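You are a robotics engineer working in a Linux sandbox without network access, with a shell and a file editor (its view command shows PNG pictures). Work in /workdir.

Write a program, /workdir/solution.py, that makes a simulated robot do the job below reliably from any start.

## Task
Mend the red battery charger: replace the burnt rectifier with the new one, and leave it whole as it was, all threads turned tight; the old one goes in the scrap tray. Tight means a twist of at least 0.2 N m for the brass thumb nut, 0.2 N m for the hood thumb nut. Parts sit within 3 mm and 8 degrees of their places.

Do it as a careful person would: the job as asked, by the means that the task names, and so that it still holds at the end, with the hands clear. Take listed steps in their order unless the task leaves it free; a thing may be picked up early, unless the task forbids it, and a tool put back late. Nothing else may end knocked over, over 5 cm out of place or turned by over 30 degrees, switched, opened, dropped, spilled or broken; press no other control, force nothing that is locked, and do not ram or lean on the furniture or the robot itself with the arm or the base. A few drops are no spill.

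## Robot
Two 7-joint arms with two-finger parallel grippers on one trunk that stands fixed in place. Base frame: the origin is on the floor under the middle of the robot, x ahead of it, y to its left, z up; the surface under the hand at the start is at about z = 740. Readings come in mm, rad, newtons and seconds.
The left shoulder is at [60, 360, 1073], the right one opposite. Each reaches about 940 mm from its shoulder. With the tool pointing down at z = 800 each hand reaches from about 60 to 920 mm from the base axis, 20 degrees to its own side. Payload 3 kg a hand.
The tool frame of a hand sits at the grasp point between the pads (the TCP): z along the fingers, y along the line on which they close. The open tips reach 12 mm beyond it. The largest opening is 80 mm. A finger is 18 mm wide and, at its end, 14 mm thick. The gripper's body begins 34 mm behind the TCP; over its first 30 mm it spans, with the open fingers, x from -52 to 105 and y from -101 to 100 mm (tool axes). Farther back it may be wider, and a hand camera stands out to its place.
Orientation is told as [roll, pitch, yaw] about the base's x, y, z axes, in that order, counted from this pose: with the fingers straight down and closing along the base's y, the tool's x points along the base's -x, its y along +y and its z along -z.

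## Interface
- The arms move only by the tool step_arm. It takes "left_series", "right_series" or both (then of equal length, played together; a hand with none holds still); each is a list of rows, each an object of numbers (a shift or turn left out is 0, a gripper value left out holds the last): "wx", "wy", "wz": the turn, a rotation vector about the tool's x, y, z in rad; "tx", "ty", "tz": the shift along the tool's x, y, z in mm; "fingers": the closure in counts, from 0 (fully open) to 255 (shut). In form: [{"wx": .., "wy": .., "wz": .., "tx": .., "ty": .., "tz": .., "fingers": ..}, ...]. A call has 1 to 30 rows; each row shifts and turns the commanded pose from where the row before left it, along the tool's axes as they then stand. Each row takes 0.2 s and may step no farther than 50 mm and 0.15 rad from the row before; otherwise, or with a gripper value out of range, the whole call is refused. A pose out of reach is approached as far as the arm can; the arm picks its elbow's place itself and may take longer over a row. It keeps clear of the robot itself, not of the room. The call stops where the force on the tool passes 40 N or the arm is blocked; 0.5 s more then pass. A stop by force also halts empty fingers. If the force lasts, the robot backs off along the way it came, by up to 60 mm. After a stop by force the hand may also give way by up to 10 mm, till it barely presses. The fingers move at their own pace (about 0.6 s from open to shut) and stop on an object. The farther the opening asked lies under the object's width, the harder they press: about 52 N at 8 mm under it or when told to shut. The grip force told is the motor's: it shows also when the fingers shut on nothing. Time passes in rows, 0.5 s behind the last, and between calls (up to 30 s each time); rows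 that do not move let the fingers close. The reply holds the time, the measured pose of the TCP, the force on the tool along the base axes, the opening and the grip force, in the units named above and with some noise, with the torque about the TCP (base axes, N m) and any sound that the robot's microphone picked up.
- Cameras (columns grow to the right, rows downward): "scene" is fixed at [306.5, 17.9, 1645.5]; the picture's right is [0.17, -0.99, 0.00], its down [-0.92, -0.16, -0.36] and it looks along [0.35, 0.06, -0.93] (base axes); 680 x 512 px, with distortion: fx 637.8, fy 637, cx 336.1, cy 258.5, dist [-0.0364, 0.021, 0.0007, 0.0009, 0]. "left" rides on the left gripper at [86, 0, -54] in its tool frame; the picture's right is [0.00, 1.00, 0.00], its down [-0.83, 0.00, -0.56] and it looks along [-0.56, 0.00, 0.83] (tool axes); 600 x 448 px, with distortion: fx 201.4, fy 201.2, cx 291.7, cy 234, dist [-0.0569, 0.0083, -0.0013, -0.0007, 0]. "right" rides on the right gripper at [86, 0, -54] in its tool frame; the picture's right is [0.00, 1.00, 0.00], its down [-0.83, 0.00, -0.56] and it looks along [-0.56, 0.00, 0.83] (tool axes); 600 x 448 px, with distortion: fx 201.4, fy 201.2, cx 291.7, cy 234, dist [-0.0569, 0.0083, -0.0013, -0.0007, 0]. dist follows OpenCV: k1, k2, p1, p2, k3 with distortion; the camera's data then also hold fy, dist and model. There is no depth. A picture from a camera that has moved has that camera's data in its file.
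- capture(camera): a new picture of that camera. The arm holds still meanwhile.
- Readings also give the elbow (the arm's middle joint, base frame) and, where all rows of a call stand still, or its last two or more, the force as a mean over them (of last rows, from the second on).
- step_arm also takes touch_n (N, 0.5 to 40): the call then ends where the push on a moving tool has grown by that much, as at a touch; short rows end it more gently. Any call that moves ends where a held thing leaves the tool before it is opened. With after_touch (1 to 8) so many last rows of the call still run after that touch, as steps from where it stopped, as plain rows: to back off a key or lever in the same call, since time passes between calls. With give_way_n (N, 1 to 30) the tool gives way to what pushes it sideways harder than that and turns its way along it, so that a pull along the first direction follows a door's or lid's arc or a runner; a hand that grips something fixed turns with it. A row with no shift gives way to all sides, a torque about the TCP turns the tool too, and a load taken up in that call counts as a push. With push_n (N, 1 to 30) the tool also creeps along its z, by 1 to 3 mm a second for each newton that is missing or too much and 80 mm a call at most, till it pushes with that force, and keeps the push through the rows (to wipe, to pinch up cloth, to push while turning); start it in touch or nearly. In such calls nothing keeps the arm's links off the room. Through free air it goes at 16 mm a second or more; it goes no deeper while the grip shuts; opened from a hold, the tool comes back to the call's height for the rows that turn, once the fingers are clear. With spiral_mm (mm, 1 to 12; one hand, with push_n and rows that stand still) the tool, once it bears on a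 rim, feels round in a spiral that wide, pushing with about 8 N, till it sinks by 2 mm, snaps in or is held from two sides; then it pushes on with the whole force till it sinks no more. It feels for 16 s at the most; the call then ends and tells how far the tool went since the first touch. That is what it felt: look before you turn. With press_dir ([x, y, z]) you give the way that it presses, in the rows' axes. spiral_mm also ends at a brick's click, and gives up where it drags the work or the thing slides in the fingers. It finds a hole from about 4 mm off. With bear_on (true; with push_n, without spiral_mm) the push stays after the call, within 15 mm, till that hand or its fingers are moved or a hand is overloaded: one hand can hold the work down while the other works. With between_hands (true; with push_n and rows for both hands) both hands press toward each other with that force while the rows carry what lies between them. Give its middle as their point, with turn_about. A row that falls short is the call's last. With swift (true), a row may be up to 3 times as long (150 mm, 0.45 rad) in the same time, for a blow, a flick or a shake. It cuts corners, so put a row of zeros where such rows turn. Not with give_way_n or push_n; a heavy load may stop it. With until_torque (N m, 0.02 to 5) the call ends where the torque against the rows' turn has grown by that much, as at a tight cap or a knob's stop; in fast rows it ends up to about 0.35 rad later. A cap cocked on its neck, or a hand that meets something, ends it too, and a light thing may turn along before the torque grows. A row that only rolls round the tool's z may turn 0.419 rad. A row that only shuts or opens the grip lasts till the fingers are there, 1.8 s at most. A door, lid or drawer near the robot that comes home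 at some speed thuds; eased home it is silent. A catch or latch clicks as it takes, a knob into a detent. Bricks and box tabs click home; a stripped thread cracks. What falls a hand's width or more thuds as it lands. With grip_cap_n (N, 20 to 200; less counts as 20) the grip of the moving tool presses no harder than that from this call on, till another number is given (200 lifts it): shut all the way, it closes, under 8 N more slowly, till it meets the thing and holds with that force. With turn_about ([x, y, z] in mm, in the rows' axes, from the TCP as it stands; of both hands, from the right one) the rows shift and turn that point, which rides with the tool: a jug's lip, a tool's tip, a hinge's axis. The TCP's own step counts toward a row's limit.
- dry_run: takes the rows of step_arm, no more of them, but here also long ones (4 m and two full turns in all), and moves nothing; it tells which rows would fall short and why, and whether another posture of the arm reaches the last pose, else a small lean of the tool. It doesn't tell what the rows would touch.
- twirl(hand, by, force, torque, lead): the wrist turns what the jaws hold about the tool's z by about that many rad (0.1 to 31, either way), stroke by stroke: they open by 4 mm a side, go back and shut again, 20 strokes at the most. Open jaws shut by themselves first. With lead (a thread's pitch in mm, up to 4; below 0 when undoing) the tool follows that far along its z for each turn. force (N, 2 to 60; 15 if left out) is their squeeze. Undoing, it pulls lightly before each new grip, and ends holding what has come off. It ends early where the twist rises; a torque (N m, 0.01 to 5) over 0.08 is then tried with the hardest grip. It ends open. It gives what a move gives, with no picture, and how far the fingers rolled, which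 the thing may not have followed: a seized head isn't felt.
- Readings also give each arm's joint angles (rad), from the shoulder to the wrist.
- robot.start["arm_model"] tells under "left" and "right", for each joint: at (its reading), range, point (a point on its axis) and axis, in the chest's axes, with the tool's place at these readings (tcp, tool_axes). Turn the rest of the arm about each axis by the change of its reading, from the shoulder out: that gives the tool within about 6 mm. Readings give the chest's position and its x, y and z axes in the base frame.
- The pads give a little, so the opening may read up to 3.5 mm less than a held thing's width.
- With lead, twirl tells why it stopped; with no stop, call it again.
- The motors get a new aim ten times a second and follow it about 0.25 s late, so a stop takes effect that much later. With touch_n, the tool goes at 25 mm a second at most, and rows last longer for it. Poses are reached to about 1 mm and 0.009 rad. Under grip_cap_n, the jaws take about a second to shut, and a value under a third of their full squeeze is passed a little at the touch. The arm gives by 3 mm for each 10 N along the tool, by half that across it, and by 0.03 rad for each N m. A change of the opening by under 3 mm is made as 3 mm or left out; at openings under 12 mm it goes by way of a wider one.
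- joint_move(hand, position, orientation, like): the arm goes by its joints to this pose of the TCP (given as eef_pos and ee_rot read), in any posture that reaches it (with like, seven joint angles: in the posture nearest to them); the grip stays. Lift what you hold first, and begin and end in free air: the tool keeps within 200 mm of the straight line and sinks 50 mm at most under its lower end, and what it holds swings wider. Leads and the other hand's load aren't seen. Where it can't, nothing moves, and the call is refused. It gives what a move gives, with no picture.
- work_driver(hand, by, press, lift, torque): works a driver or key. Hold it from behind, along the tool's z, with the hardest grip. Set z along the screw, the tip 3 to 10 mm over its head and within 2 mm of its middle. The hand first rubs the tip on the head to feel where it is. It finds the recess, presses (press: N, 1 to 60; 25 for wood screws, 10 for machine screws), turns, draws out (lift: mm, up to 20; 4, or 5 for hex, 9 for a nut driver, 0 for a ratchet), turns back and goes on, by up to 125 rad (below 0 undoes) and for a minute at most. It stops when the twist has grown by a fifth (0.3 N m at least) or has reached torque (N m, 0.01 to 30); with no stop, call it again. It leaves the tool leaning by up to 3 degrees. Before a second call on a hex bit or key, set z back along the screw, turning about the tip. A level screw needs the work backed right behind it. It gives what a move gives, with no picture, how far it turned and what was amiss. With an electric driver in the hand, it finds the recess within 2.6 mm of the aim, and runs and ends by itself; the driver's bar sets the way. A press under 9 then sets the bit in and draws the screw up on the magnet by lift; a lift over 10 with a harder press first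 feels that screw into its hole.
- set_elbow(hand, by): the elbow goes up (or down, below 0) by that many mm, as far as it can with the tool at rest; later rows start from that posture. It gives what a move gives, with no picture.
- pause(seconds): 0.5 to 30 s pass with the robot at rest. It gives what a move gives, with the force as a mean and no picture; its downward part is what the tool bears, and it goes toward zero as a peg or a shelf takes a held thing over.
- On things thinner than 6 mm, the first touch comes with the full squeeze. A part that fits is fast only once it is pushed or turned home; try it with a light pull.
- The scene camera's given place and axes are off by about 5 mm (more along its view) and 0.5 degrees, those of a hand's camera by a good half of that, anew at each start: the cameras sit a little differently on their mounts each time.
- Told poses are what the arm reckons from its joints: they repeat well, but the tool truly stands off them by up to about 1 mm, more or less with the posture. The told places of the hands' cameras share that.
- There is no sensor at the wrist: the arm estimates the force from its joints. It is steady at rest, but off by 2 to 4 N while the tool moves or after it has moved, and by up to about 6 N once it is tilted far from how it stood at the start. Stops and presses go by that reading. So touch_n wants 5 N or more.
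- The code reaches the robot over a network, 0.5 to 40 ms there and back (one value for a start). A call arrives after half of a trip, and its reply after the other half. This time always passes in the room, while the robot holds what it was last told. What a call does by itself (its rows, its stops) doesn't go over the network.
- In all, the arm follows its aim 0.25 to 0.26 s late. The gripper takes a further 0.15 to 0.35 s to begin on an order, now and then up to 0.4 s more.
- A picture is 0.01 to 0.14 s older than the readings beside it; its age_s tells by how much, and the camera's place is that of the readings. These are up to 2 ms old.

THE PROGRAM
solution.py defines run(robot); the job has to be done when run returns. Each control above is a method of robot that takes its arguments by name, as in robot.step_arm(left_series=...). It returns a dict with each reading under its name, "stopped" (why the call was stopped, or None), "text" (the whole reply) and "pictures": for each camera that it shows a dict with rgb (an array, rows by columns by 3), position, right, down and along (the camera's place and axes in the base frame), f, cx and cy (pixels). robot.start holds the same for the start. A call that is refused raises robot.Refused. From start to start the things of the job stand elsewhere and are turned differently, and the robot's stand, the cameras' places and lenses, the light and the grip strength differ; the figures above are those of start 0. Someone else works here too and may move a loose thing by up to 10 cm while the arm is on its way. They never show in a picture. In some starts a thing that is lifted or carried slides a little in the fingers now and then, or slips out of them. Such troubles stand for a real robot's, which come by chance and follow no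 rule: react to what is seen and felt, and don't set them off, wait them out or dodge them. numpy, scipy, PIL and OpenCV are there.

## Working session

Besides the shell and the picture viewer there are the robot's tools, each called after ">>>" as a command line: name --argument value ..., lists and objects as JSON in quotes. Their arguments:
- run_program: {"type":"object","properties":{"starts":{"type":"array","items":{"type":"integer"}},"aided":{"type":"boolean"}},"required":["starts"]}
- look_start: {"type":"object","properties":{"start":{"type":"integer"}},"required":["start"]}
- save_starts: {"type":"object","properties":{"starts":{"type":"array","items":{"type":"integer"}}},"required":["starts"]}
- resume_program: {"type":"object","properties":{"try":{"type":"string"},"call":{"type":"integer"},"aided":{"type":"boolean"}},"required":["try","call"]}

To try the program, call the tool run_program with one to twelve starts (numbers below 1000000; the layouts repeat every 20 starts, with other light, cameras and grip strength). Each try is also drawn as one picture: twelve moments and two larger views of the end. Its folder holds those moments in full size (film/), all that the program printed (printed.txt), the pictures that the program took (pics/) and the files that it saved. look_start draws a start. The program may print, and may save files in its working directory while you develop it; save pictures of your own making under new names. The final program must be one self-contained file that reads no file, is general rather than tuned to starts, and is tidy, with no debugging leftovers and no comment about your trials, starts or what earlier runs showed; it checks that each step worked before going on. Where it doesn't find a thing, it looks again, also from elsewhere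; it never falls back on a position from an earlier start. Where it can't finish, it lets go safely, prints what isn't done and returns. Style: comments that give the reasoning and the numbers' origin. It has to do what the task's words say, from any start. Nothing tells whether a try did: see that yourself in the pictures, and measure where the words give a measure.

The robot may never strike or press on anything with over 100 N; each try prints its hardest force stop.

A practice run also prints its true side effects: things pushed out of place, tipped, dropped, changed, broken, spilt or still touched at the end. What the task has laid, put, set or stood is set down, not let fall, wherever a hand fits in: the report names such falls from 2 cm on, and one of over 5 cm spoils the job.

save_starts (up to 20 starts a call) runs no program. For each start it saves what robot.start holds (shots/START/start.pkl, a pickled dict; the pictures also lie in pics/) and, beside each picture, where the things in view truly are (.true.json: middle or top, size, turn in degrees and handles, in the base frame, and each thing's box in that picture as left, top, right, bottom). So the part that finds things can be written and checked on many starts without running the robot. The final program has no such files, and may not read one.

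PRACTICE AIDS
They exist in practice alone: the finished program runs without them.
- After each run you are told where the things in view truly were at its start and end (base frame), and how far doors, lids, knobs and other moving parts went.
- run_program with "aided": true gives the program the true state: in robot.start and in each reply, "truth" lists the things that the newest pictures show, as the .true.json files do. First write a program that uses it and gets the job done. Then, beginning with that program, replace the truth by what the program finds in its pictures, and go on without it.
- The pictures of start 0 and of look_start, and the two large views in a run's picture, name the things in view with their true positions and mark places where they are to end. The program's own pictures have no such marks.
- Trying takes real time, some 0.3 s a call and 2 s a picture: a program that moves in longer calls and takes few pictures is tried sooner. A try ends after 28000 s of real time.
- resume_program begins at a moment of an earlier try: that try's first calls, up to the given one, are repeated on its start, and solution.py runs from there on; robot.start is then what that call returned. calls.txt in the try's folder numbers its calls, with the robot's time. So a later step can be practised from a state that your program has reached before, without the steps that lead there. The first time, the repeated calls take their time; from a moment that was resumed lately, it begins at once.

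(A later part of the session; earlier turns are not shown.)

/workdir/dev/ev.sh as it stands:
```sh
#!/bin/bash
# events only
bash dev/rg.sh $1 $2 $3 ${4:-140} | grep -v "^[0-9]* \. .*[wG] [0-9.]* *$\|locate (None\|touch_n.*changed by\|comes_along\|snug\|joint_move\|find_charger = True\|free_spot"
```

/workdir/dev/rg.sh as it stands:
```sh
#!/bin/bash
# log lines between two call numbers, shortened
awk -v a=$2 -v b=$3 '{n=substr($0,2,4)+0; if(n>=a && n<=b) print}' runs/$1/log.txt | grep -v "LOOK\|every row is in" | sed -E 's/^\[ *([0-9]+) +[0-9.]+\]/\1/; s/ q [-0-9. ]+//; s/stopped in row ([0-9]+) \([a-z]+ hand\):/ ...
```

```bash
cd /workdir && grep -l "402.5, 137.3, 888.0" runs/030*/log.txt; grep -l "628.9, 194.0, 803.8" runs/030*/log.txt; bash dev/ev.sh 030_start148 261 345 170 | head -70
```

```text
runs/030_start138/log.txt
runs/030_start148/log.txt
261 . l 15 [618.2, 205.0, 889.3] y0.49 F [0.9, -0.3, 1.9] w 46.2['heard: thud']
261 INJECT heat sink at [618.2 205. 889.3] rel [-103.6 84.6 149.5]
261 PRINT the heat sink slipped out of the fingers
262 > search heat sink [618.1 205. 877.7]
273 < locate ([626.3 196.6 757.9] y-1.5 t0.0, 0.73) views 4 1 s
273 truth heat sink [627.0, 197.0, 758.0] 109.0 0
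273 > rescue heat sink 0
278 . l 6 {'touch_n': 12} [628.9, 194.0, 803.8] y-3.128 F [1.8, 1.4, 2.5] w 53.2STOP r5 the arm was blocked (forearm on something outside) ['the left forearm leant on som
279 . l 1 [628.2, 193.8, 803.0] y-3.128 F [2.6, 1.0, 2.3] w 53.2STOP r1 the arm was blocked ['the left forearm leant on something, up to 23 N', 'hardest press of base, tr
280 . l 1 [630.2, 191.7, 804.6] y-3.124 F [-0.1, -0.2, 3.4] w 53.2STOP r1 the arm was blocked (forearm on something outside) ['the left forearm leant on something, up to 
281 . l 1 [629.6, 191.3, 803.6] y-3.124 F [-0.8, 0.1, 3.3] w 53.2STOP r1 the arm was blocked (forearm on something outside) ['the left forearm leant on something, up to 2
282 . l 1 [631.3, 190.1, 804.2] y-3.121 F [0.4, 0.2, 3.1] w 53.2STOP r1 the arm was blocked ['the left forearm leant on something, up to 30 N', 'hardest press of base, tr
283 . l 20 {'touch_n': 6} [632.4, 189.4, 804.3] y-3.119 F [0.7, -0.1, 3.7] w 53.2STOP r3 the arm was blocked (forearm on something outside) ['the left forearm leant on so
284 . l 20 {'touch_n': 9} [634.6, 187.2, 804.8] y-3.114 F [-0.1, 0.3, 1.9] w 53.2STOP r4 the arm was blocked (forearm on something outside) ['the left forearm leant on so
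285 . l 5 [633.9, 188.2, 849.3] y-3.115 F [0.6, 1.4, 2.4] w 53.2['the left forearm leant on something, up to 12 N', 'hardest press of base, trunk or arm so far: 37 N']
285 < close_on heat sink = False 
285 > search heat sink [626.1 196.6 757.9]
286 . l 2 [633.8, 188.3, 889.3] y-3.115 F [2.3, -0.1, 1.7] w 53.2['hardest press of base, trunk or arm so far: 37 N']
287 . l 8 [654.4, 188.4, 889.6] y2.835 F [0.9, -1.2, 3.5] w 80.0['hardest press of base, trunk or arm so far: 37 N']
289 . l 4 [654.2, 188.1, 889.9] y-1.892 F [0.2, 1.2, 3.2] w 80.0['hardest press of base, trunk or arm so far: 37 N']
290 . l 1 [635.8, 223.7, 890.0] y-1.901 F [0.7, 0.9, 3.7] w 80.0['hardest press of base, trunk or arm so far: 37 N']
292 . l 4 [635.7, 225.2, 889.5] y-0.352 F [-0.8, -0.9, 2.6] w 80.0['hardest press of base, trunk or arm so far: 37 N']
293 . l 1 [597.8, 207.9, 889.0] y-0.353 F [0.3, 0.4, 3.7] w 80.0['hardest press of base, trunk or arm so far: 37 N']
295 . l 4 [597.1, 207.4, 889.8] y1.209 F [1.7, 0.7, 4.9] w 80.0['hardest press of base, trunk or arm so far: 37 N']
296 . l 1 [614.6, 168.7, 889.8] y1.201 F [1.3, 1.0, 2.8] w 80.0['hardest press of base, trunk or arm so far: 37 N']
297 < locate ([625.9 196.6 758.1] y1.1 t0.0, 0.72) views 4 1 s
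297 truth heat sink [627.0, 197.0, 758.0] 109.0 0
297 < rescue heat sink = False 
297 > rescue heat sink 1
299 . l 11 [614.7, 169.5, 889.7] y-3.138 F [-0.2, 1.6, 3.0] w 80.0['hardest press of base, trunk or arm so far: 37 N']
300 . l 5 [625.5, 197.6, 889.6] y-3.138 F [-1.0, -0.2, 3.7] w 56.0['hardest press of base, trunk or arm so far: 37 N']
301 . l 16 {'touch_n': 12} [625.3, 197.4, 812.6] y-3.138 F [0.8, 1.5, 3.5] w 53.0['hardest press of base, trunk or arm so far: 37 N']
303 . l 6 {'touch_n': 12} [627.5, 197.4, 790.6] y-3.133 F [2.0, 1.2, 4.5] w 53.0STOP r6 the arm was blocked ['the left forearm leant on something, up to 28 N', 'hardest p
304 . l 1 [629.3, 196.8, 792.4] y-3.126 F [0.4, 2.0, 2.5] w 53.0STOP r1 the arm was blocked (forearm on something outside) ['the left forearm leant on something, up to 44
305 . l 1 [629.1, 196.4, 792.4] y-3.129 F [0.3, -0.2, 3.2] w 53.0['the left forearm leant on something, up to 35 N', 'hardest press of base, trunk or arm so far: 44 N']
306 . l 1 [629.0, 195.8, 792.7] y-3.131 F [0.6, 2.1, 2.9] w 53.0STOP r1 the arm was blocked (forearm on something outside) ['the left forearm leant on something, up to 42
307 . l 1 [629.0, 195.4, 792.2] y-3.129 F [2.5, 1.9, 1.0] w 53.0['the left forearm leant on something, up to 36 N', 'hardest press of base, trunk or arm so far: 44 N']
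308 . l 14 {'touch_n': 6} [629.4, 194.7, 804.6] y-3.128 F [0.8, 1.5, 2.8] w 53.0STOP r2 the arm was blocked (forearm on something outside) ['the left forearm leant on som
309 . l 20 {'touch_n': 9} [630.6, 193.6, 805.4] y-3.124 F [1.6, 0.9, 3.5] w 53.0STOP r9 the arm was blocked (forearm on something outside) ['the left forearm leant on som
310 . l 5 [630.8, 194.0, 850.4] y-3.124 F [0.2, 1.1, 2.5] w 53.0['hardest press of base, trunk or arm so far: 45 N']
310 < close_on heat sink = False 
310 > search heat sink [626. 196.8 758.1]
311 . l 2 [630.5, 193.8, 889.4] y-3.124 F [-0.5, 1.4, 2.1] w 53.0['hardest press of base, trunk or arm so far: 45 N']
312 . l 8 [653.9, 188.0, 889.8] y2.829 F [1.6, -1.3, 2.8] w 80.0['hardest press of base, trunk or arm so far: 45 N']
314 . l 4 [655.1, 188.4, 890.4] y-1.89 F [0.5, 0.2, 5.2] w 80.0['hardest press of base, trunk or arm so far: 45 N']
315 . l 1 [636.4, 223.1, 889.6] y-1.901 F [-0.1, 0.3, 2.6] w 80.0['hardest press of base, trunk or arm so far: 45 N']
317 . l 4 [635.9, 224.2, 889.9] y-0.347 F [0.5, -0.7, 2.6] w 80.0['hardest press of base, trunk or arm so far: 45 N']
318 . l 1 [597.8, 207.5, 889.9] y-0.353 F [1.4, 1.0, 2.4] w 80.0['hardest press of base, trunk or arm so far: 45 N']
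320 . l 4 [597.8, 207.3, 889.4] y1.202 F [-0.5, 0.2, 3.1] w 80.0['hardest press of base, trunk or arm so far: 45 N']
321 . l 1 [614.9, 169.2, 889.1] y1.196 F [2.1, -0.3, 3.1] w 80.0['hardest press of base, trunk or arm so far: 45 N']
322 < locate ([626.1 196.3 757.8] y-2.6 t0.0, 0.67) views 4 2 s
322 truth heat sink [627.0, 197.0, 758.0] 109.0 0
322 < rescue heat sink = False 
322 > rescue heat sink 2
324 . l 10 [615.4, 169.0, 889.6] y-2.875 F [0.4, -0.9, 2.9] w 80.0['hardest press of base, trunk or arm so far: 45 N']
325 . l 5 [626.0, 196.2, 889.0] y-2.874 F [1.0, 0.3, 1.7] w 56.1['hardest press of base, trunk or arm so far: 45 N']
326 . l 16 {'touch_n': 12} [625.8, 196.7, 812.2] y-2.88 F [-0.3, 1.1, 4.6] w 53.1['hardest press of base, trunk or arm so far: 45 N']
328 . l 6 {'touch_n': 12} [626.3, 197.2, 786.5] y-2.88 F [0.6, 0.2, 3.7] w 53.1['hardest press of base, trunk or arm so far: 45 N']
329 . l 11 {'touch_n': 6} [626.5, 196.6, 765.2] y-2.88 F [0.6, 2.4, 3.4] w 53.1['hardest press of base, trunk or arm so far: 45 N']
330 . l 2 {'grip_cap_n': 25} [626.5, 196.7, 765.2] y-2.88 F [0.6, 2.3, 3.4] w 41.3 G 23.3['hardest press of base, trunk or arm so far: 45 N']
330 < close_on heat sink = True 
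330 > set_down heat sink [452.4 -79.9 757.1] y-74.7 t140.0
331 . l 7 {'grip_cap_n': 25} [626.6, 197.1, 805.3] y-2.88 F [1.4, 1.3, 3.2] w 41.3 G 23.1['hardest press of base, trunk or arm so far: 45 N']
332 . l 4 [626.5, 197.4, 889.9] y-2.88 F [0.8, 2.6, 3.0] w 41.3['hardest press of base, trunk or arm so far: 45 N']
333 . l 14 [452.0, -79.8, 889.6] y-1.302 F [1.7, -1.5, 1.4] w 41.3['hardest press of base, trunk or arm so far: 45 N']
334 . l 22 {'touch_n': 12} [453.0, -79.3, 783.8] y-1.304 F [1.7, -1.9, 1.3] w 41.3['hardest press of base, trunk or arm so far: 45 N']
336 . l 1 [452.7, -79.3, 756.0] y-1.304 F [2.1, -0.4, 1.6] w 53.3['hardest press of base, trunk or arm so far: 45 N']
337 . l 4 [452.3, -78.7, 800.6] y-1.304 F [1.2, -0.4, 2.5] w 53.3['hardest press of base, trunk or arm so far: 45 N']
337 > search heat sink [452.9 -79.6 749.7]
338 . l 4 [452.3, -79.2, 890.0] y-1.304 F [0.6, 0.5, 1.6] w 53.3['hardest press of base, trunk or arm so far: 45 N']
```

```bash
cd /workdir && bash dev/rg.sh 030_start135 284 303 190 | grep -v dry_run | head -50; echo; bash dev/ev.sh 030_start135 400 412 150 | head -20; grep "LOOK" runs/030_start135/log.txt | grep -o "LOOK v[0-9]*\|scrap tray [-0-9,]* y[-0-9]* t[0-9]*" | paste -sd' ' | sed 's/LOOK /\n/g' | grep tray | awk '{k=$4$5$6; if(k!=p) print; p=k}'
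```

```text
284 < locate ([ 586.5 -167. 757.5] y-174.5 t180.0, 0.11) views 4 2 s
284 truth burnt rectifier [583.0, -136.0, 763.0] 95.0 180
284 < locate ([ 583. -135.4 758.1] y-175.5 t180.0, 0.56) views 4 26 s
284 truth burnt rectifier [583.0, -136.0, 763.0] 95.0 180
284 > rescue burnt rectifier 0
286 . r 9 [580.4, -134.7, 890.3] y-0.182 F [-0.7, -1.1, 0.7] w 50.8
287 . r 15 {'touch_n': 12} [581.5, -134.5, 817.4] y-0.183 F [-1.8, -0.8, 1.5] w 50.8
289 . r 6 {'touch_n': 12} [581.8, -134.9, 790.6] y-0.183 F [-2.5, -1.9, 2.4] w 50.8
290 . r 1 [581.8, -134.8, 790.6] y-0.183 F [-1.1, -1.7, 2.2] w 50.8
291 . r 1 [580.6, -135.4, 791.8] y-0.183 F [-1.4, -0.8, 1.5] w 50.8
292 . r 1 [580.2, -135.7, 790.6] y-0.185 F [-0.9, -0.3, 1.8] w 50.8
293 . r 1 [580.8, -134.6, 790.9] y-0.183 F [-1.7, 0.2, 2.0] w 50.8
294 . r 12 {'touch_n': 6} [580.9, -134.6, 768.8] y-0.183 F [-1.0, -1.1, 2.8] w 50.8
295 . r 2 {'grip_cap_n': 25} [581.0, -134.7, 768.8] y-0.178 F [-1.3, -2.3, 0.4] w 34.6 G 25.2
295 < close_on burnt rectifier = True 
295 > set_down burnt rectifier [ 462.7 -299.4 756.2] y-10.5 t165.0
296 . r 9 {'grip_cap_n': 25} [581.2, -135.1, 820.1] y-0.178 F [-2.5, -1.9, -0.1] w 34.6 G 25.7
297 . r 3 [580.8, -135.2, 890.3] y-0.178 F [-1.3, -0.4, 0.2] w 34.6
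298 . r 9 [464.4, -299.1, 890.7] y-0.178 F [-1.4, 0.6, 0.5] w 34.6
299 . r 22 {'touch_n': 12} [464.2, -299.5, 780.8] y-0.178 F [-2.1, -1.5, 2.1] w 34.6
300 . r 16 {'touch_n': 6} [465.1, -299.1, 759.9] y-0.18 F [-1.5, -1.5, 1.4] w 34.6STOP r14 the force on the tool changed by as much as was asked; the commanded pose now 
301 . r 5 {'touch_n': 9} [465.1, -299.2, 759.8] y-0.182 F [-1.3, -1.1, 2.2] w 34.6STOP r3 the force on the tool changed by as much as was asked 
302 . r 1 [465.1, -299.3, 759.8] y-0.18 F [-1.2, -1.1, 2.5] w 46.6
303 . r 4 [464.9, -299.6, 805.3] y-0.18 F [-2.6, 0.6, 1.5] w 46.6
303 > search burnt rectifier [ 467.5 -299.7 745.5]

400 < close_on burnt rectifier = True 
400 < take burnt rectifier = True 
400 > scrap burnt rectifier
405 < find_tray = False [ 571.4 -164.1 769.2] y-0.1 t0.0
408 < find_tray = False [ 571.4 -164.1 769.2] y-0.1 t0.0
410 < find_tray = False [ 571.4 -164.1 769.2] y-0.1 t0.0
412 < find_tray = False [ 571.4 -164.1 769.2] y-0.1 t0.0
v0003 scrap tray 571,-165,759 y0 t0 
v0235 scrap tray 571,-164,759 y0 t0 
v0275 scrap tray 572,-163,759 y0 t0 
v0306 scrap tray 451,-330,750 y-10 t0 
v0383 scrap tray 513,-276,757 y161 t7 
v0405 scrap tray 604,-142,845 y159 t6 
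v0408 scrap tray 594,-133,962 y180 t6 
v0410 scrap tray 425,-107,962 y180 t6 
v0412 scrap tray 687,12,963 y180 t6 
v0414 scrap tray 765,-148,962 y180 t6 
v0416 scrap tray 486,-267,963 y180 t6 
v0418 scrap tray 506,53,964 y180 t6 
v0420 scrap tray 607,193,964 y180 t6 
v0422 scrap tray 378,-370,963 y180 t6 
v0424 scrap tray 347,116,964 y180 t6 
v0426 scrap tray 855,-386,961 y180 t6
```

```bash
cd /workdir && for c in 161 437 494 580; do bash dev/rg.sh 030_start139 $((c-5)) $c 200 | cut -c1-200; echo; done
```

```text
156 . l 13 [665.2, 1.4, 857.5] y2.534 F [-2.1, -1.0, 0.5] w 23.5
157 . l 8 [666.5, 0.9, 858.0] y-0.602 F [-0.2, -5.4, 0.0] w 23.5
158 . l 2 [666.5, 1.1, 859.7] y-0.604 F [1.3, -3.7, 0.0] w 23.5
158 < comes_along = True 
158 > park hood nut
158 < free_spot hood nut = [462.3 -9.8 754.2] y-125.1 t180.0 
158 > set_down hood nut [462.3 -9.8 754.2] y-125.1 t180.0
159 . l 4 {'grip_cap_n': 25} [665.8, 2.1, 880.2] y-0.609 F [-0.2, -0.5, 0.7] w 23.5 G 25.3
160 . l 1 [665.6, 2.2, 888.4] y-0.609 F [-0.3, -2.4, 0.1] w 23.5
161 . l 12 [482.3, -9.0, 889.9] y-2.023 F [-1.3, -1.9, 0.8] w 16.3STOP r11 the held thing left the tool ['heard: thud']
161 PRINT the hood nut slipped out of the fingers

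432 . l 1 [623.5, 34.4, 816.5] y-1.566 F [-0.8, -0.6, 2.5] w 43.9
433 . l 7 {'touch_n': 6} [623.5, 33.6, 804.8] y-1.566 F [-1.3, 0.2, -0.7] w 43.9
434 . l 2 {'grip_cap_n': 25} [623.5, 33.6, 804.7] y-1.566 F [-1.1, 0.1, -0.7] w 31.6 G 24.2
434 < close_on burnt rectifier = True 
434 < take burnt rectifier = True 
434 > scrap burnt rectifier
435 . l 9 {'grip_cap_n': 25} [623.0, 33.8, 856.7] y-1.566 F [0.3, -0.9, -0.4] w 31.6 G 23.9
436 . l 2 [623.1, 34.6, 888.7] y-1.566 F [-0.6, -1.1, -0.1] w 31.6
437 . l 7 [588.1, -67.0, 888.6] y-1.021 F [-1.5, -0.6, 0.9] w 25.8STOP r5 the held thing left the tool ['heard: thud']
437 PRINT the burnt rectifier slipped out of the fingers

489 < recognise burnt rectifier = ([465. 245.1 754.2] y-10.8 t0.0, 0.71) 
490 . l 7 {'touch_n': 12} [465.9, 244.7, 777.5] y1.386 F [-1.3, -0.3, 1.0] w 43.9
491 . l 1 [465.2, 245.3, 776.7] y1.386 F [-2.1, -1.0, 0.5] w 43.9
492 . l 7 {'touch_n': 6} [464.8, 245.1, 762.5] y1.386 F [-0.6, -0.7, 0.2] w 43.9
493 . l 2 {'grip_cap_n': 25} [464.9, 245.1, 762.6] y1.386 F [-0.6, -0.7, -0.1] w 31.6 G 23.2
493 < close_on burnt rectifier = True 
493 < take burnt rectifier = True 
493 > scrap burnt rectifier
494 . l 9 {'grip_cap_n': 25} [464.6, 245.2, 788.5] y1.384 F [-0.3, -2.0, -0.1] w 22.1 G 0.1STOP r5 the held thing left the tool 
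494 PRINT the burnt rectifier slipped out of the fingers

575 . l 1 [450.6, 211.9, 777.4] y-0.705 F [-1.7, -0.4, 0.1] w 43.9
576 . l 1 [450.5, 212.1, 776.2] y-0.705 F [-0.3, -2.1, 1.3] w 43.9
577 . l 1 [449.7, 212.1, 776.1] y-0.707 F [-0.3, -0.6, 1.4] w 43.9
578 . l 7 {'touch_n': 6} [449.4, 212.4, 763.8] y-0.707 F [-0.8, -0.6, 0.6] w 43.9
579 . l 2 {'grip_cap_n': 25} [449.4, 212.5, 763.7] y-0.7 F [-1.4, -0.8, 0.8] w 31.3 G 22.2
579 < close_on burnt rectifier = True 
579 < take burnt rectifier = True 
579 > scrap burnt rectifier
580 . l 9 {'grip_cap_n': 25} [449.5, 212.0, 801.7] y-0.7 F [-1.1, -1.7, 0.9] w 22.1 G 0.0STOP r7 the held thing left the tool 
580 PRINT the burnt rectifier slipped out of the fingers
```

```bash
cd /workdir && bash dev/rg.sh 030_start138 536 575 170 | head -70
```

```text
536 . l 1 [672.0, 119.0, 966.6] y-1.576 F [0.3, 0.2, -3.9] w 13.8
537 . l 1 [672.7, 119.3, 966.6] y-1.585 F [-0.2, 0.2, -3.6] w 13.8
538 . l 1 [672.1, 117.9, 967.7] y-1.585 F [0.7, 0.1, -4.0] w 13.8
539 . l 30 {'touch_n': 6} [672.3, 118.3, 931.3] y-1.585 F [0.9, 0.8, -2.6] w 13.8STOP r20 the force on the tool changed by as much as was asked 
540 . l 30 {'touch_n': 9} [672.7, 120.1, 928.7] y-1.578 F [0.8, 2.8, -1.7] w 13.8STOP r5 the force on the tool changed by as much as was asked 
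541 . l 3 {'push_n': 8, 'spiral_mm': 4} [670.4, 133.3, 916.1] y-1.571 F [0.1, 1.2, -1.8] w 13.8STOP r3 it sank and bears again, or is held from two sides ['the left tool 
542 . l 28 {'touch_n': 6} [670.4, 133.3, 916.1] y-1.571 F [0.8, 1.2, -2.1] w 13.8STOP r3 the force on the tool changed by as much as was asked 
543 . l 28 {'touch_n': 9} [670.5, 133.4, 916.1] y-1.571 F [0.5, 0.9, -1.7] w 13.8STOP r4 the force on the tool changed by as much as was asked 
544 . l 3 {'push_n': 8, 'spiral_mm': 4} [662.9, 139.7, 913.2] y-1.548 F [-0.1, 0.1, 4.1] w 13.8['the left tool went since the first touch: [-7.8, 6.1, -2.8]']
545 . l 26 {'touch_n': 6} [662.8, 140.2, 913.5] y-1.548 F [2.2, 0.7, 0.1] w 13.8STOP r4 the force on the tool changed by as much as was asked 
546 . l 26 {'touch_n': 9} [663.0, 140.2, 913.3] y-1.55 F [1.4, 1.0, -1.3] w 13.8STOP r5 the force on the tool changed by as much as was asked 
547 . l 3 {'push_n': 8, 'spiral_mm': 4} [665.3, 136.8, 913.9] y-1.552 F [3.3, 3.5, 4.1] w 13.8['the left tool went since the first touch: [1.9, -3.5, 0.7]']
548 . l 8 [663.5, 134.8, 971.0] y-1.552 F [1.0, -1.1, -4.4] w 13.8
548 > park hood
548 < free_spot hood = [402.9 140.1 849. ] y-88.9 t180.0 
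548 > set_down hood [402.9 140.1 849. ] y-88.9 t180.0
549 . l 11 [402.2, 139.0, 971.5] y-1.553 F [0.8, -0.8, -3.2] w 13.8
550 . l 21 {'touch_n': 12} [402.5, 137.3, 888.0] y-1.555 F [-0.1, -1.4, -3.1] w 13.8STOP r20 the force on the tool changed by as much as was asked 
551 . l 5 [402.0, 137.2, 928.8] y-1.555 F [0.1, 0.5, -3.4] w 13.8
551 > mount hood
552 . l 2 [402.2, 137.8, 976.2] y-1.555 F [1.2, 0.2, -4.6] w 13.8
553 . l 12 [672.7, 119.2, 975.4] y-1.573 F [0.2, 0.1, -3.2] w 13.8
554 . l 1 {'touch_n': 12} [672.3, 120.0, 975.4] y-1.573 F [-0.1, -1.7, -3.3] w 13.8
555 < check_grip hood = 0.33 [ 0.9 0.4 28. ] y-90.2 t161.3 world [672.6 120.9 947.4] y0.2 t18.7
555 > set_down hood [402.9 120.1 848.4] y-90.6 t180.0
556 . l 12 [402.8, 121.1, 975.6] y-1.579 F [0.1, -1.6, -2.3] w 13.8
557 . l 21 {'touch_n': 12} [402.7, 120.5, 874.1] y-1.581 F [1.6, -1.0, 0.5] w 13.8
558 . l 16 {'touch_n': 6} [402.6, 120.9, 848.6] y-1.578 F [1.9, 0.5, -1.0] w 13.8STOP r15 the force on the tool changed by as much as was asked 
559 . l 1 [402.6, 120.9, 848.7] y-1.578 F [1.3, 0.1, 0.4] w 25.8
560 . l 4 [402.1, 120.9, 893.1] y-1.578 F [1.4, 0.2, -0.3] w 25.8
561 < recognise hood = ([402.8 128. 820.4] y0.9 t0.0, 0.37) 
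561 < confirm hood = False 
561 < mount hood = False 
561 > take hood right [402.8 128. 849.4] y90.9 t180.0
562 . l 5 [402.4, 122.3, 1000.1] y-1.578 F [1.9, -0.7, -0.4] w 25.8
563 . l 12 [419.4, 511.8, 1076.8] y0.0 F [1.4, -1.3, 1.0] w 25.8
564 . r 4 [421.3, -511.9, 1079.3] y1.599 F [-0.9, 0.5, -1.7] w 43.8
565 . r 15 [400.6, 125.8, 951.0] y1.594 F [-2.0, 0.9, 1.6] w 37.8
566 . r 10 {'touch_n': 12} [401.1, 125.7, 900.5] y1.595 F [0.8, 0.6, -0.6] w 37.8
567 < recognise hood = ([402.5 133.9 820.4] y0.8 t0.0, 0.29) 
568 . r 7 {'touch_n': 12} [400.9, 131.4, 870.8] y1.593 F [-0.5, -1.3, 0.1] w 37.8
569 . r 1 [401.6, 133.9, 870.1] y1.585 F [1.6, -0.1, -0.5] w 37.8
570 . r 1 [401.6, 133.9, 870.0] y1.585 F [1.5, 0.0, -0.6] w 37.8
571 . r 1 [402.7, 133.5, 870.2] y1.585 F [0.4, -0.7, -0.7] w 37.8
572 . r 1 [402.9, 133.4, 870.2] y1.585 F [1.9, -1.9, -0.6] w 37.8
573 . r 11 {'touch_n': 6} [402.2, 134.0, 849.6] y1.585 F [1.2, -1.2, 1.8] w 37.8
574 . r 2 {'grip_cap_n': 25} [402.1, 134.0, 849.5] y1.586 F [1.0, -1.1, 1.9] w 13.8 G 22.6
574 < close_on hood = True 
574 < take hood = True 
574 > mount hood
575 . r 10 {'grip_cap_n': 200} [402.1, 133.9, 906.3] y1.586 F [1.2, 1.6, -4.6] w 13.8 G 39.6
```

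```bash
cd /workdir && grep "LOOK" runs/030_start141/log.txt | grep -o "LOOK v[0-9]*\|scrap tray [-0-9,]* y[-0-9]* t[0-9]*" | paste -sd' ' | sed 's/LOOK /\n/g' | grep tray | awk '{k=$4$5$6; if(k!=p) print; p=k}'; bash dev/ev.sh 030_start141 317 520 140 | grep -v dry_run | head -70
```

```text
v0003 scrap tray 571,-65,759 y0 t0 
v0258 scrap tray 572,-64,759 y0 t0 
v0322 scrap tray 571,-64,759 y0 t0 
v0438 scrap tray 587,-59,759 y-21 t0 
v0682 scrap tray 586,-59,759 y-21 t0 
317 INJECT burnt rectifier at [564.1 -75.3 852. ] rel [ -60.9 -195.1 111.7]
317 PRINT the burnt rectifier slipped out of the fingers
318 > search burnt rectifier [564.4 -75.6 841.5]
331 < locate ([564.9 -95.9 758.2] y-179.9 t180.0, 0.13) views 4 2 s
331 truth burnt rectifier [582.0, -100.0, 769.0] 202.0 90
331 < locate ([ 582. -105.2 768.5] y-0.6 t90.0, 0.49) views 4 27 s
331 truth burnt rectifier [582.0, -100.0, 769.0] 202.0 90
331 > rescue burnt rectifier 0
341 . l 16 {'touch_n': 6} [578.8, -101.8, 786.4] y2.871 F [1.2, -1.7, -0.6] w 37.1STOP r13 the arm was blocked (forearm on something outside
342 . l 8 {'touch_n': 9} [579.6, -103.0, 787.2] y2.873 F [-1.8, -1.7, -1.2] w 37.1STOP r3 the arm was blocked (forearm on something outside)
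343 < close_on burnt rectifier = False 
343 > search burnt rectifier [ 582.1 -105. 768.5]
355 < locate ([ 581.9 -105. 768.4] y-0.6 t90.0, 0.44) views 4 3 s
355 truth burnt rectifier [582.0, -100.0, 769.0] 202.0 90
355 < rescue burnt rectifier = False 
355 > rescue burnt rectifier 1
389 < close_on burnt rectifier = True 
389 > set_down burnt rectifier [ 453.1 -240.3 767.2] y-120.6 t150.0
396 > search burnt rectifier [ 454.6 -241. 755.4]
397 . l 8 [453.4, -242.4, 985.9] y-2.103 F [1.5, -1.1, -3.2] w 32.9['left hand out of reach, approached as far as the arm can: row 8 (row 8:
415 < locate ([ 462.5 -253.7 744.7] y-122.9 t180.0, 0.50) views 4 1 s
415 < rescue burnt rectifier = True 
415 > rescue burnt rectifier 1
428 < close_on burnt rectifier = True 
428 > set_down burnt rectifier [323.1 179.7 760.1] y57.1 t128.0
435 > search burnt rectifier [316.4 171.2 757.2]
447 < locate ([319.3 176.1 755. ] y-32.4 t90.0, 0.48) views 4 2 s
447 truth burnt rectifier [321.0, 181.0, 756.0] 149.0 90
447 < rescue burnt rectifier = True 
447 > rescue burnt rectifier 1
456 < close_on burnt rectifier = True 
456 > set_down burnt rectifier [343.1 239.7 765. ] y-122.4 t152.0
463 > search burnt rectifier [341.6 238.6 759.6]
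465 . r 7 [347.5, 267.2, 890.4] y-1.764 F [-1.5, -0.9, -2.1] w 79.4['heard: thud']
475 < locate ([323.6 246.5 756.3] y60.7 t90.0, 0.09) views 4 1 s
475 truth burnt rectifier [308.0, 243.0, 756.0] 41.0 90
475 < locate ([312.7 245.2 755.3] y130.9 t90.0, 0.46) views 4 9 s
475 truth burnt rectifier [308.0, 243.0, 756.0] 41.0 90
475 < rescue burnt rectifier = True 
475 > rescue burnt rectifier 1
492 < close_on burnt rectifier = True 
492 > set_down burnt rectifier [373.1 259.7 762.8] y-139.1 t128.0
499 > search burnt rectifier [374. 261. 756.5]
511 < locate ([369. 258.9 753.9] y41.1 t0.0, 0.74) views 4 2 s
511 truth burnt rectifier [368.0, 259.0, 750.0] 42.0 0
511 < rescue burnt rectifier = True 
511 > take burnt rectifier left [369. 258.9 763.4] y-48.9 t180.0
517 < recognise burnt rectifier = ([369.1 259. 753.9] y41.2 t0.0, 0.75) 
```

```bash
cd /workdir && grep -c spiral runs/027*/log.txt runs/029*/log.txt runs/030*/log.txt | grep -v ":0"; bash dev/rg.sh 030_start138 515 540 170 | head -60; grep "LOOK v053" runs/030_start138/log.txt | cut -c1-400
```

```text
runs/027_start101/log.txt:2
runs/027_start103/log.txt:1
runs/027_start104/log.txt:1
runs/027_start106/log.txt:1
runs/027_start107/log.txt:1
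runs/027_start108/log.txt:1
runs/027_start110/log.txt:2
runs/027_start111/log.txt:2
runs/029_start112/log.txt:1
runs/029_start113/log.txt:2
runs/029_start114/log.txt:1
runs/029_start116/log.txt:2
runs/029_start117/log.txt:1
runs/029_start119/log.txt:2
runs/029_start121/log.txt:1
runs/030_start132/log.txt:1
runs/030_start134/log.txt:2
runs/030_start138/log.txt:10
runs/030_start139/log.txt:1
runs/030_start141/log.txt:1
runs/030_start142/log.txt:2
runs/030_start145/log.txt:3
runs/030_start148/log.txt:1
515 . l 11 {'touch_n': 6} [409.5, -51.8, 849.6] y-1.581 F [-0.7, -0.4, 1.0] w 36.6
516 . l 2 {'grip_cap_n': 25} [409.6, -51.6, 849.7] y-1.581 F [-0.6, -0.3, 0.3] w 4.2 G 0.0
517 . l 1 [409.6, -51.6, 849.7] y-1.581 F [-0.6, -0.4, 0.4] w 38.1
518 . l 5 [409.4, -51.8, 894.7] y-1.583 F [1.2, -1.7, -0.4] w 38.1
518 < close_on hood = False 
518 < take hood = False 
518 > take hood left [409.7 -51.7 849.4] y-90.5 t180.0
519 . l 1 [409.3, -51.9, 899.7] y-1.581 F [1.0, -0.2, -0.1] w 38.1
520 . l 1 [411.1, -53.8, 900.6] y-1.574 F [0.3, 0.9, 0.4] w 38.1
521 < recognise hood = ([409.9 -43.4 820.4] y-0.5 t0.0, 0.31) 
522 . l 7 {'touch_n': 12} [411.1, -45.7, 869.8] y-1.573 F [0.2, -1.6, 0.6] w 38.1
523 . l 1 [410.3, -44.0, 870.9] y-1.574 F [-0.1, -0.9, 0.1] w 38.1
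524 . l 1 [409.9, -43.0, 869.6] y-1.572 F [-0.3, -0.6, 0.3] w 38.1
525 . l 1 [410.1, -43.0, 870.6] y-1.581 F [0.1, -0.4, -0.6] w 38.1
526 . l 1 [410.3, -44.2, 870.9] y-1.581 F [-0.4, -1.1, -0.2] w 38.1
527 . l 11 {'touch_n': 6} [410.5, -44.2, 848.9] y-1.581 F [0.1, -0.6, 0.9] w 38.1
528 . l 2 {'grip_cap_n': 25} [410.3, -44.3, 849.0] y-1.581 F [0.7, 0.5, 0.7] w 13.8 G 23.8
528 < close_on hood = True 
528 < take hood = True 
528 > mount hood
529 . l 10 {'grip_cap_n': 200} [409.5, -44.2, 905.1] y-1.581 F [-0.6, 0.5, -4.5] w 13.8 G 23.5
530 . l 3 [409.8, -43.9, 974.9] y-1.581 F [-0.6, 0.2, -4.1] w 13.8
531 . l 13 [672.0, 119.2, 973.8] y-1.576 F [-0.6, -0.4, -1.0] w 13.8
532 . l 1 {'touch_n': 12} [672.1, 119.1, 974.0] y-1.574 F [-0.6, 0.0, -2.3] w 13.8
533 < check_grip hood = 0.01 [ 0.8 0. 28.6] y-90.1 t179.6 world [672.2 119.9 945.4] y-0.1 t0.3
534 . l 2 {'touch_n': 12} [671.5, 119.0, 966.0] y-1.576 F [0.2, 0.1, -3.2] w 13.8
535 . l 1 [672.1, 119.0, 966.8] y-1.576 F [0.3, 0.2, -3.9] w 13.8
536 . l 1 [672.0, 119.0, 966.6] y-1.576 F [0.3, 0.2, -3.9] w 13.8
537 . l 1 [672.7, 119.3, 966.6] y-1.585 F [-0.2, 0.2, -3.6] w 13.8
538 . l 1 [672.1, 117.9, 967.7] y-1.585 F [0.7, 0.1, -4.0] w 13.8
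539 . l 30 {'touch_n': 6} [672.3, 118.3, 931.3] y-1.585 F [0.9, 0.8, -2.6] w 13.8STOP r20 the force on the tool changed by as much as was asked 
540 . l 30 {'touch_n': 9} [672.7, 120.1, 928.7] y-1.578 F [0.8, 2.8, -1.7] w 13.8STOP r5 the force on the tool changed by as much as was asked 
[ 533  940.8] LOOK v0533 new 672,84,790 y-1 t0 | heat sink 672,83,810 y-79 t0 | hood 672,165,919 y0 t4 | brass nut 672,83,827 y-31 t0 | hood nut 513,191,747 y-5 t0 | hood nut 513,41,747 y88 t0 | burnt 621,-65,763 y46 t0 | chassis 666,119,801 y-1 t0 | repair board 673,99,750 y0 t0 | scrap tray 621,-66,759 y0 t0
```

```bash
cd /workdir && grep -h "check_grip hood" runs/027*/log.txt runs/029*/log.txt runs/030*/log.txt | cut -c1-150
```

```text
[ 383  708.2] < check_grip hood = 0.00 [-0.1  0.  28. ] y-90.4 t179.9 world [673.3 121.8 945.7] y1.5 t0.2
[ 403  736.2] < check_grip hood nut = 0.01 [ 0.2 -0.1  7.6] y0.3 t179.6 world [629.6 190.3 882.1] y-34.6 t0.6
[ 479  870.1] < check_grip hood nut = 0.00 [-0.2  0.1  7.9] y-0.2 t179.9 world [715.1  53.3 882.9] y-34.4 t0.2
[ 404  739.1] < check_grip hood = 0.01 [ 0.   0.2 29. ] y-90.1 t179.7 world [622.5 120.9 946.1] y0.1 t0.0
[ 426  768.2] < check_grip hood nut = 0.00 [0.  0.1 8.3] y0.3 t179.8 world [581.  189.3 882.9] y-36.0 t0.3
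[ 519  928.2] < check_grip hood nut = 0.00 [-0.7 -0.2  7.2] y-90.0 t179.9 world [661.3  47.9 882. ] y54.8 t0.1
[ 397  730.5] < check_grip hood = 0.01 [ 0.   0.  28.4] y-89.8 t179.7 world [671.8 120.3 945.9] y-0.2 t0.2
[ 421  762.6] < check_grip hood nut = 0.01 [ 0.4 -0.4  7.7] y0.2 t179.7 world [628.8 190.6 883.8] y-34.5 t0.3
[ 481  883.9] < check_grip hood nut = 0.00 [ 0.1 -0.1  7.2] y89.8 t179.8 world [712.1  49.8 883. ] y-125.8 t0.3
[ 388  720.3] < check_grip hood = 0.00 [-0.3 -0.  28.7] y-89.8 t180.0 world [622.8  70.9 945.5] y0.7 t0.2
[ 408  753.6] < check_grip hood nut = 0.00 [0.9 0.3 7. ] y0.1 t179.8 world [581.  142.7 882.2] y-35.1 t0.2
[ 478  886.0] < check_grip hood nut = 0.00 [0.4 0.2 7.5] y89.8 t179.8 world [664.3   0.7 883.3] y-124.9 t0.4
[ 427  763.1] < check_grip hood = 0.00 [ 0.5 -0.1 28.6] y-90.4 t179.9 world [623.1 121.  946.2] y1.3 t0.1
[ 444  789.3] < check_grip hood nut = 0.01 [-0.3 -0.2  7.3] y-0.2 t179.7 world [580.4 189.9 882.6] y-35.1 t0.6
[ 524  933.3] < check_grip hood nut = 0.01 [0.3 0.1 7.7] y-90.1 t179.3 world [664.5  53.  883.4] y55.6 t0.6
[ 420  779.1] < check_grip hood = 0.01 [ 0.1 -0.  28.7] y-90.1 t179.7 world [724.  172.3 946.5] y0.3 t0.5
[ 445  811.4] < check_grip hood nut = 0.01 [ 0.4 -0.2  7.2] y-0.1 t179.4 world [681.1 241.4 883.9] y-26.9 t0.5
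[ 519  946.0] < check_grip hood nut = 0.01 [0.3 0.2 7.9] y-90.2 t179.7 world [764.9 102.4 883.6] y55.2 t0.3
[ 388  696.3] < check_grip hood = 0.00 [-0.3 -0.1 28.8] y-90.0 t180.0 world [622.3  69.8 947.1] y-0.6 t0.1
[ 408  724.3] < check_grip hood nut = 0.01 [-0.5  0.1  6.9] y0.0 t179.5 world [579.6 138.6 883.4] y-35.5 t0.4
[ 479  855.7] < check_grip hood nut = 0.01 [-0.1 -0.2  7.7] y89.7 t179.5 world [664.4   0.1 883.3] y-125.2 t0.5
[ 383  680.5] < check_grip hood = 0.01 [ 0.1  0.1 29.5] y90.1 t179.7 world [622.5  19.4 944.9] y0.6 t0.4
[ 405  710.2] < check_grip hood nut = 0.00 [-0.8  0.4  6.6] y0.1 t179.7 world [581.9  89.4 883.4] y-35.4 t0.2
[ 480  844.0] < check_grip hood nut = 0.01 [0.4 0.1 7.6] y-89.8 t179.6 world [667.  -49.2 883.5] y-124.6 t0.5
[ 409  746.1] < check_grip hood = 0.00 [-0.2  0.3 28.2] y-89.9 t179.8 world [722.8 119.9 946.3] y-1.2 t0.1
[ 433  778.7] < check_grip hood nut = 0.01 [-0.6  0.1  7.5] y-0.1 t179.6 world [681.7 190.  882.4] y-32.6 t0.4
[ 508  919.6] < check_grip hood nut = 0.01 [-0.   0.2  7.2] y-90.0 t179.6 world [763.9  49.3 882.6] y54.5 t0.3
[ 404  730.2] < check_grip hood = 0.01 [-0.3  0.5 29.1] y-89.8 t179.5 world [673.8 119.6 946.4] y-0.4 t0.5
[ 424  758.8] < check_grip hood nut = 0.01 [ 0.3 -0.   7.6] y-0.1 t179.7 world [631.4 189.7 883. ] y-33.9 t0.3
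[ 539  936.9] < check_grip hood nut = 0.00 [0.3 0.3 8.3] y-89.7 t179.8 world [713.9  51.  883.2] y54.1 t0.2
[ 376  682.7] < check_grip hood = 0.01 [ 0.6  0.4 29.1] y90.0 t179.6 world [621.9  19.3 946.8] y0.7 t0.3
[ 401  714.7] < check_grip hood nut = 0.00 [0.2 0.5 7.5] y0.4 t179.9 world [580.2  90.7 882.5] y-35.6 t0.2
[ 480  853.9] < check_grip hood nut = 0.01 [0.3 0.8 7.5] y-89.9 t179.7 world [666.5 -49.9 883.1] y-125.0 t0.4
[ 374  691.1] < check_grip hood = 0.00 [ 0.2  0.1 28.6] y90.1 t179.8 world [621.6  17.1 945.7] y0.1 t0.3
[ 395  720.6] < check_grip hood nut = 0.00 [-0.   0.5  7.7] y-0.0 t179.9 world [580.9  88.3 883.2] y-35.9 t0.1
[ 480  871.5] < check_grip hood nut = 0.00 [-1.2  0.2  7.8] y-90.0 t179.9 world [663.7 -53.4 882.5] y-125.7 t0.1
[ 561  970.6] < check_grip hood = 0.00 [-0.4 -0.1 29.2] y-90.1 t179.9 world [621.9  70.7 945.3] y-0.3 t0.2
[ 694 1161.8] < check_grip hood nut = 0.01 [0.7 0.1 7.7] y-29.4 t179.6 world [581.7 142.6 881.5] y-6.8 t0.3
[ 768 1300.2] < check_grip hood nut = 0.00 [-0.9 -0.3  8.1] y90.1 t179.9 world [662.8  -1.1 882.7] y-126.5 t0.4
[ 581  954.9] < check_grip hood = 0.01 [ 0.6 -0.2 29.2] y-89.8 t179.7 world [622.3  69.7 946.6] y0.2 t0.1
[ 601  986.8] < check_grip hood nut = 0.01 [ 0.  -0.   7.4] y-0.0 t179.5 world [580.1 139.3 882.8] y-35.7 t0.5
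[ 675 1123.7] < check_grip hood nut = 0.01 [-0.1  0.   6.8] y90.0 t179.6 world [663.4  -1.2 883.1] y-125.1 t0.5
[ 642 1049.8] < check_grip hood = 0.00 [ 0.3 -0.2 28.5] y-90.0 t179.8 world [622.2  69.3 946.6] y0.3 t0.3
[ 663 1081.8] < check_grip hood nut = 0.00 [ 0.  -0.   7.5] y-0.2 t179.7 world [578.5 139.  882.5] y-35.1 t0.4
[ 753 1231.1] < check_grip hood nut = 0.01 [0.7 0.1 7.9] y89.8 t179.6 world [665.3   0.2 883. ] y-124.7 t0.6
[ 597  956.8] < check_grip hood = 0.00 [ 0.7  0.3 29. ] y89.8 t179.9 world [620.5  20.2 945.4] y0.1 t0.0
[ 646 1017.2] < check_grip hood nut = 0.01 [-0.3  0.3  7.4] y179.6 t179.6 world [580.   91.3 883.1] y-35.4 t0.5
[ 626 1023.6] < check_grip hood = 0.08 [-0.4  0.  22.2] y90.0 t175.5 world [620.2  20.  953. ] y-1.0 t4.6
[ 684 1095.9] < check_grip hood nut = 0.01 [-0.6  0.1  7.2] y-89.8 t179.4 world [580.2  90.6 882.8] y-127.3 t0.5
[ 852 1368.8] < check_grip hood nut = 0.00 [-0.5  0.1  6.8] y150.2 t179.7 world [661.4 -49.9 882.6] y-7.1 t0.5
[ 520  905.6] < check_grip hood = 0.01 [ 0.5  0.2 29.2] y-90.1 t179.5 world [622.2  69.4 945.8] y0.2 t0.3
[ 571  965.5] < check_grip hood nut = 0.01 [-0.1 -0.1  7.9] y-30.1 t179.3 world [580.2 139.7 884.4] y-5.6 t0.6
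[ 642 1103.9] < check_grip hood nut = 0.00 [ 0.2 -0.1  7.5] y90.0 t179.9 world [662.2  -1.3 882.1] y-125.6 t0.2
[ 445  831.2] < check_grip hood = 0.00 [-0.2 -0.  30.1] y-90.1 t180.0 world [620.3  70.7 945.8] y-0.0 t0.3
[ 495  889.6] < check_grip hood nut = 0.01 [-1.3 -0.4  7.6] y-30.0 t179.6 world [580.1 139.2 882.7] y-5.8 t0.6
[ 574 1039.2] < check_grip hood nut = 0.00 [-0.1 -0.2  6.9] y89.6 t179.8 world [662.4   1.7 882.4] y-125.4 t0.2
[ 452  800.4] < check_grip hood = 0.00 [ 0.   0.2 27.8] y-89.8 t179.8 world [623.9 119.9 945.7] y-0.2 t0.3
[ 473  832.8] < check_grip hood nut = 0.01 [0.  0.5 7.3] y-0.1 t179.5 world [580.  189.8 882.5] y-35.1 t0.6
[ 544  966.8] < check_grip hood nut = 0.01 [0.6 0.3 7.2] y-119.8 t179.6 world [665.2  52.4 882.3] y84.8 t0.3
[ 504  958.1] < check_grip hood = 0.00 [-1.   0.2 29. ] y-90.1 t180.0 world [620.8  69.8 947. ] y0.6 t0.0
[ 534  999.1] < check_grip hood = 0.01 [ 0.8  0.1 28.2] y-89.9 t179.6 world [621.2  69.5 947.4] y0.3 t0.6
[ 555 1034.5] < check_grip hood nut = 0.01 [-1.   0.2  8. ] y0.1 t179.3 world [580.1 140.2 883.7] y-35.6 t0.8
[ 628 1178.2] < check_grip hood nut = 0.01 [-1.3 -0.2  8.2] y90.1 t179.3 world [662.5  -2.1 883.9] y-125.4 t0.5
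[ 585 1022.5] < check_grip hood = 0.01 [-0.   0.3 29.1] y-89.9 t179.6 world [622.2  69.4 944.6] y0.5 t0.1
[ 604 1056.4] < check_grip hood nut = 0.01 [-1.1 -0.4  7.3] y0.1 t179.3 world [580.6 139.6 883.1] y-35.8 t0.9
[ 679 1196.3] < check_grip hood nut = 0.00 [-0.5 -0.3  8.5] y90.1 t179.7 world [662.2  -0.6 883.7] y-125.7 t0.1
[ 499  944.4] < check_grip hood = 0.01 [ 0.2  0.  28.9] y-89.9 t179.7 world [621.6  70.5 945.5] y0.8 t0.2
[ 518  978.0] < check_grip hood nut = 0.00 [-0.2  0.3  8. ] y-0.0 t179.9 world [580.1 140.2 883.3] y-35.5 t0.1
[ 621 1160.2] < check_grip hood nut = 0.01 [-0.6  0.   6.7] y-0.2 t179.5 world [664.    1.  883.6] y-35.2 t0.3
[ 533  940.8] < check_grip hood = 0.01 [ 0.8  0.  28.6] y-90.1 t179.6 world [672.2 119.9 945.4] y-0.1 t0.3
[ 555 1007.5] < check_grip hood = 0.33 [ 0.9  0.4 28. ] y-90.2 t161.3 world [672.6 120.9 947.4] y0.2 t18.7
[ 578 1050.7] < check_grip hood = 0.00 [ 0.  -0.1 29.3] y90.4 t179.9 world [670.3 118.6 945.9] y-0.5 t0.5
[ 627 1139.4] < check_grip hood = 0.01 [-2.2  0.1 29.1] y90.3 t179.7 world [672.6 121.1 945.8] y-1.0 t0.8
[ 675 1222.7] < check_grip hood = 0.01 [-10.1  -0.2  28.9] y90.4 t179.7 world [672.8 126.6 946.4] y-1.0 t0.5
[ 702 1270.0] < check_grip hood nut = 0.01 [-0.4 -0.1  6.7] y0.1 t179.3 world [630.7 186.9 884.5] y-34.8 t1.5
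[ 764 1397.6] < check_grip hood nut = 0.00 [ 0.3 -0.2  7.2] y89.9 t179.9 world [714.3  46.8 883.6] y-125.5 t0.4
[ 802 1342.5] < check_grip hood = 0.00 [ 0.1  0.2 34.4] y-90.3 t179.9 world [622.   69.5 940.6] y0.7 t0.3
[ 826 1379.0] < check_grip hood nut = 0.01 [0.1 0.1 6.9] y-0.1 t179.7 world [580.8 140.3 881.9] y-35.2 t0.3
[ 889 1512.5] < check_grip hood nut = 0.01 [ 1.  -0.1  7.4] y-29.9 t179.5 world [663.1   0.9 882.9] y-5.0 t0.5
[ 719 1260.4] < check_grip hood = 0.00 [-0.6  0.7 28.7] y-90.1 t179.8 world [623.2 120.4 945.2] y0.7 t0.6
[ 743 1297.9] < check_grip hood nut = 0.00 [-0.   0.   7.2] y-0.1 t179.9 world [581.3 190.6 882.7] y-35.3 t0.0
[ 815 1439.8] < check_grip hood nut = 0.00 [-0.5  0.3  7.2] y-90.2 t179.7 world [665.9  51.5 883.1] y55.5 t0.3
[ 543 1000.4] < check_grip hood = 0.00 [ 0.5  0.  28.5] y-90.4 t179.9 world [670.7 121.1 946.9] y1.0 t0.3
[ 564 1036.6] < check_grip hood nut = 0.00 [-0.2 -0.   7.8] y0.1 t179.9 world [629.9 189.8 883.5] y-34.1 t0.3
[ 643 1182.7] < check_grip hood nut = 0.00 [-0.4  0.   8.1] y-90.1 t179.9 world [712.8  50.6 883.1] y54.8 t0.1
[ 484  930.9] < check_grip hood = 0.00 [-0.5  0.  28.5] y-90.2 t179.8 world [723.  169.9 945.3] y0.5 t0.2
[ 509  969.6] < check_grip hood nut = 0.00 [-0.6 -0.2  7.7] y-0.1 t179.9 world [680.3 240.2 882.6] y-27.7 t0.1
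[ 587 1113.3] < check_grip hood nut = 0.01 [-0.2  0.   7.5] y-89.8 t179.7 world [764.1 101.5 881.9] y54.7 t0.2
[ 610 1152.8] < check_grip hood nut = 0.00 [ 0.2 -0.1  6.7] y-90.2 t179.8 world [765.2 101.  882.6] y55.4 t0.1
[ 658 1127.7] < check_grip hood = 0.00 [ 0.7 -0.  29. ] y-90.1 t179.8 world [721.6 121.2 945.8] y0.5 t0.2
[ 680 1163.5] < check_grip hood nut = 0.01 [ 0.5 -0.   7.8] y-0.2 t179.6 world [680.  191.3 882.3] y-32.9 t0.4
[ 754 1301.4] < check_grip hood nut = 0.01 [-1.2 -0.1  6.3] y-89.9 t179.5 world [765.3  50.7 883.2] y55.3 t0.7
```

```bash
cd /workdir && grep "LOOK" runs/030_start138/log.txt | grep -o "LOOK v[0-9]*\|[0-9|] hood [-0-9,]* y[-0-9]* t[0-9]*" | paste -sd' ' | sed 's/LOOK /\n/g' | grep hood | awk '{k=$4$5$6; if(k!=p) print; p=k}' | head -30; grep "recognise hood =" runs/030_start138/log.txt | cut -c1-100;  grep -h "recognise hood =" runs/0{27,29,30}*/log.txt | grep -o "[0-9.]*) *$" | tr -d ') ' | sort -n | paste -sd' '
```

```text
v0003 | hood 673,120,816 y0 t0 
v0091 | hood 673,121,816 y0 t0 
v0140 | hood 673,120,816 y0 t0 
v0162 | hood 403,120,797 y-1 t0 
v0182 | hood 402,-60,797 y0 t0 
v0510 | hood 410,4,797 y0 t0 
v0533 | hood 672,165,919 y0 t4 
v0555 | hood 672,152,912 y0 t19 
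v0561 | hood 402,173,797 y1 t0 
v0578 | hood 671,158,923 y0 t0 
v0600 | hood 400,188,797 y6 t0 
v0627 | hood 673,148,922 y-1 t1 
v0648 | hood 401,180,797 y6 t0 
v0675 | hood 673,125,923 y-1 t0 
v0685 | hood 674,117,816 y-1 t0 
v0709 | hood 673,117,816 y-1 t0 
[ 143  297.2] < recognise hood = ([673.  120.  839.4] y-0.4 t0.0, 0.74) 
[ 162  334.8] < recognise hood = ([403.1 120.7 820.4] y-0.6 t0.0, 0.78) 
[ 167  339.8] < recognise hood = ([402.8 120.7 820.4] y-0.6 t0.0, 0.80) 
[ 182  366.0] < recognise hood = ([402.1 -59.8 820.4] y-0.5 t0.0, 0.78) 
[ 510  909.9] < recognise hood = ([409.7 -51.7 820.4] y-0.5 t0.0, 0.29) 
[ 521  923.8] < recognise hood = ([409.9 -43.4 820.4] y-0.5 t0.0, 0.31) 
[ 561 1021.0] < recognise hood = ([402.8 128.  820.4] y0.9 t0.0, 0.37) 
[ 567 1033.9] < recognise hood = ([402.5 133.9 820.4] y0.8 t0.0, 0.29) 
[ 600 1108.4] < recognise hood = ([403.3 152.7 820.4] y5.4 t0.0, 0.35) 
[ 616 1123.3] < recognise hood = ([402.4 159.1 820.4] y5.3 t0.0, 0.37) 
[ 648 1191.6] < recognise hood = ([402.1 162.3 820.4] y5.6 t0.0, 0.38) 
[ 664 1206.5] < recognise hood = ([401.1 170.9 820.4] y5.6 t0.0, 0.38) 
[ 685 1240.7] < recognise hood = ([673.3 118.1 839.4] y-0.9 t0.0, 0.57) 
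0.08 0.19 0.29 0.29 0.30 0.31 0.32 0.35 0.37 0.37 0.38 0.38 0.55 0.56 0.57 0.57 0.57 0.58 0.58 0.59 0.60 0.60 0.60 0.61 0.61 0.61 0.62 0.62 0.63 0.64 0.64 0.64 0.64 0.66 0.66 0.66 0.67 0.67 0.68 0.68 0.68 0.68 0.68 0.68 0.68 0.68 0.69 0.69 0.70 0.70 0.71 0.71 0.71 0.71 0.71 0.71 0.71 0.71 0.71 0.71 0.71 0.72 0.72 0.72 0.72 0.72 0.72 0.72 0.72 0.73 0.73 0.73 0.73 0.73 0.73 0.73 0.73 0.73 0.74 0.74 0.74 0.74 0.74 0.74 0.74 0.75 0.75 0.75 0.75 0.75 0.76 0.76 0.76 0.76 0.76 0.76 0.76 0.76 0.76 0.76 0.76 0.76 0.76 0.77 0.77 0.77 0.77 0.77 0.77 0.77 0.77 0.77 0.77 0.77 0.77 0.77 0.77 0.77 0.77 0.77 0.77 0.78 0.78 0.78 0.78 0.78 0.78 0.78 0.78 0.78 0.78 0.78 0.78 0.78 0.78 0.78 0.78 0.79 0.79 0.79 0.79 0.79 0.79 0.79 0.79 0.79 0.79 0.79 0.79 0.79 0.80 0.80 0.80 0.80 0.80 0.80 0.80 0.80 0.80 0.80 0.80 0.81 0.81 0.81 0.81 0.81 0.81 0.81 0.82 0.82 0.82 0.82 0.82 0.83 0.83 0.83 0.83 0.83 0.83 0.83 0.83 0.83 0.84 0.84 0.84 0.84 0.85 0.85 0.85 0.86 0.86
```

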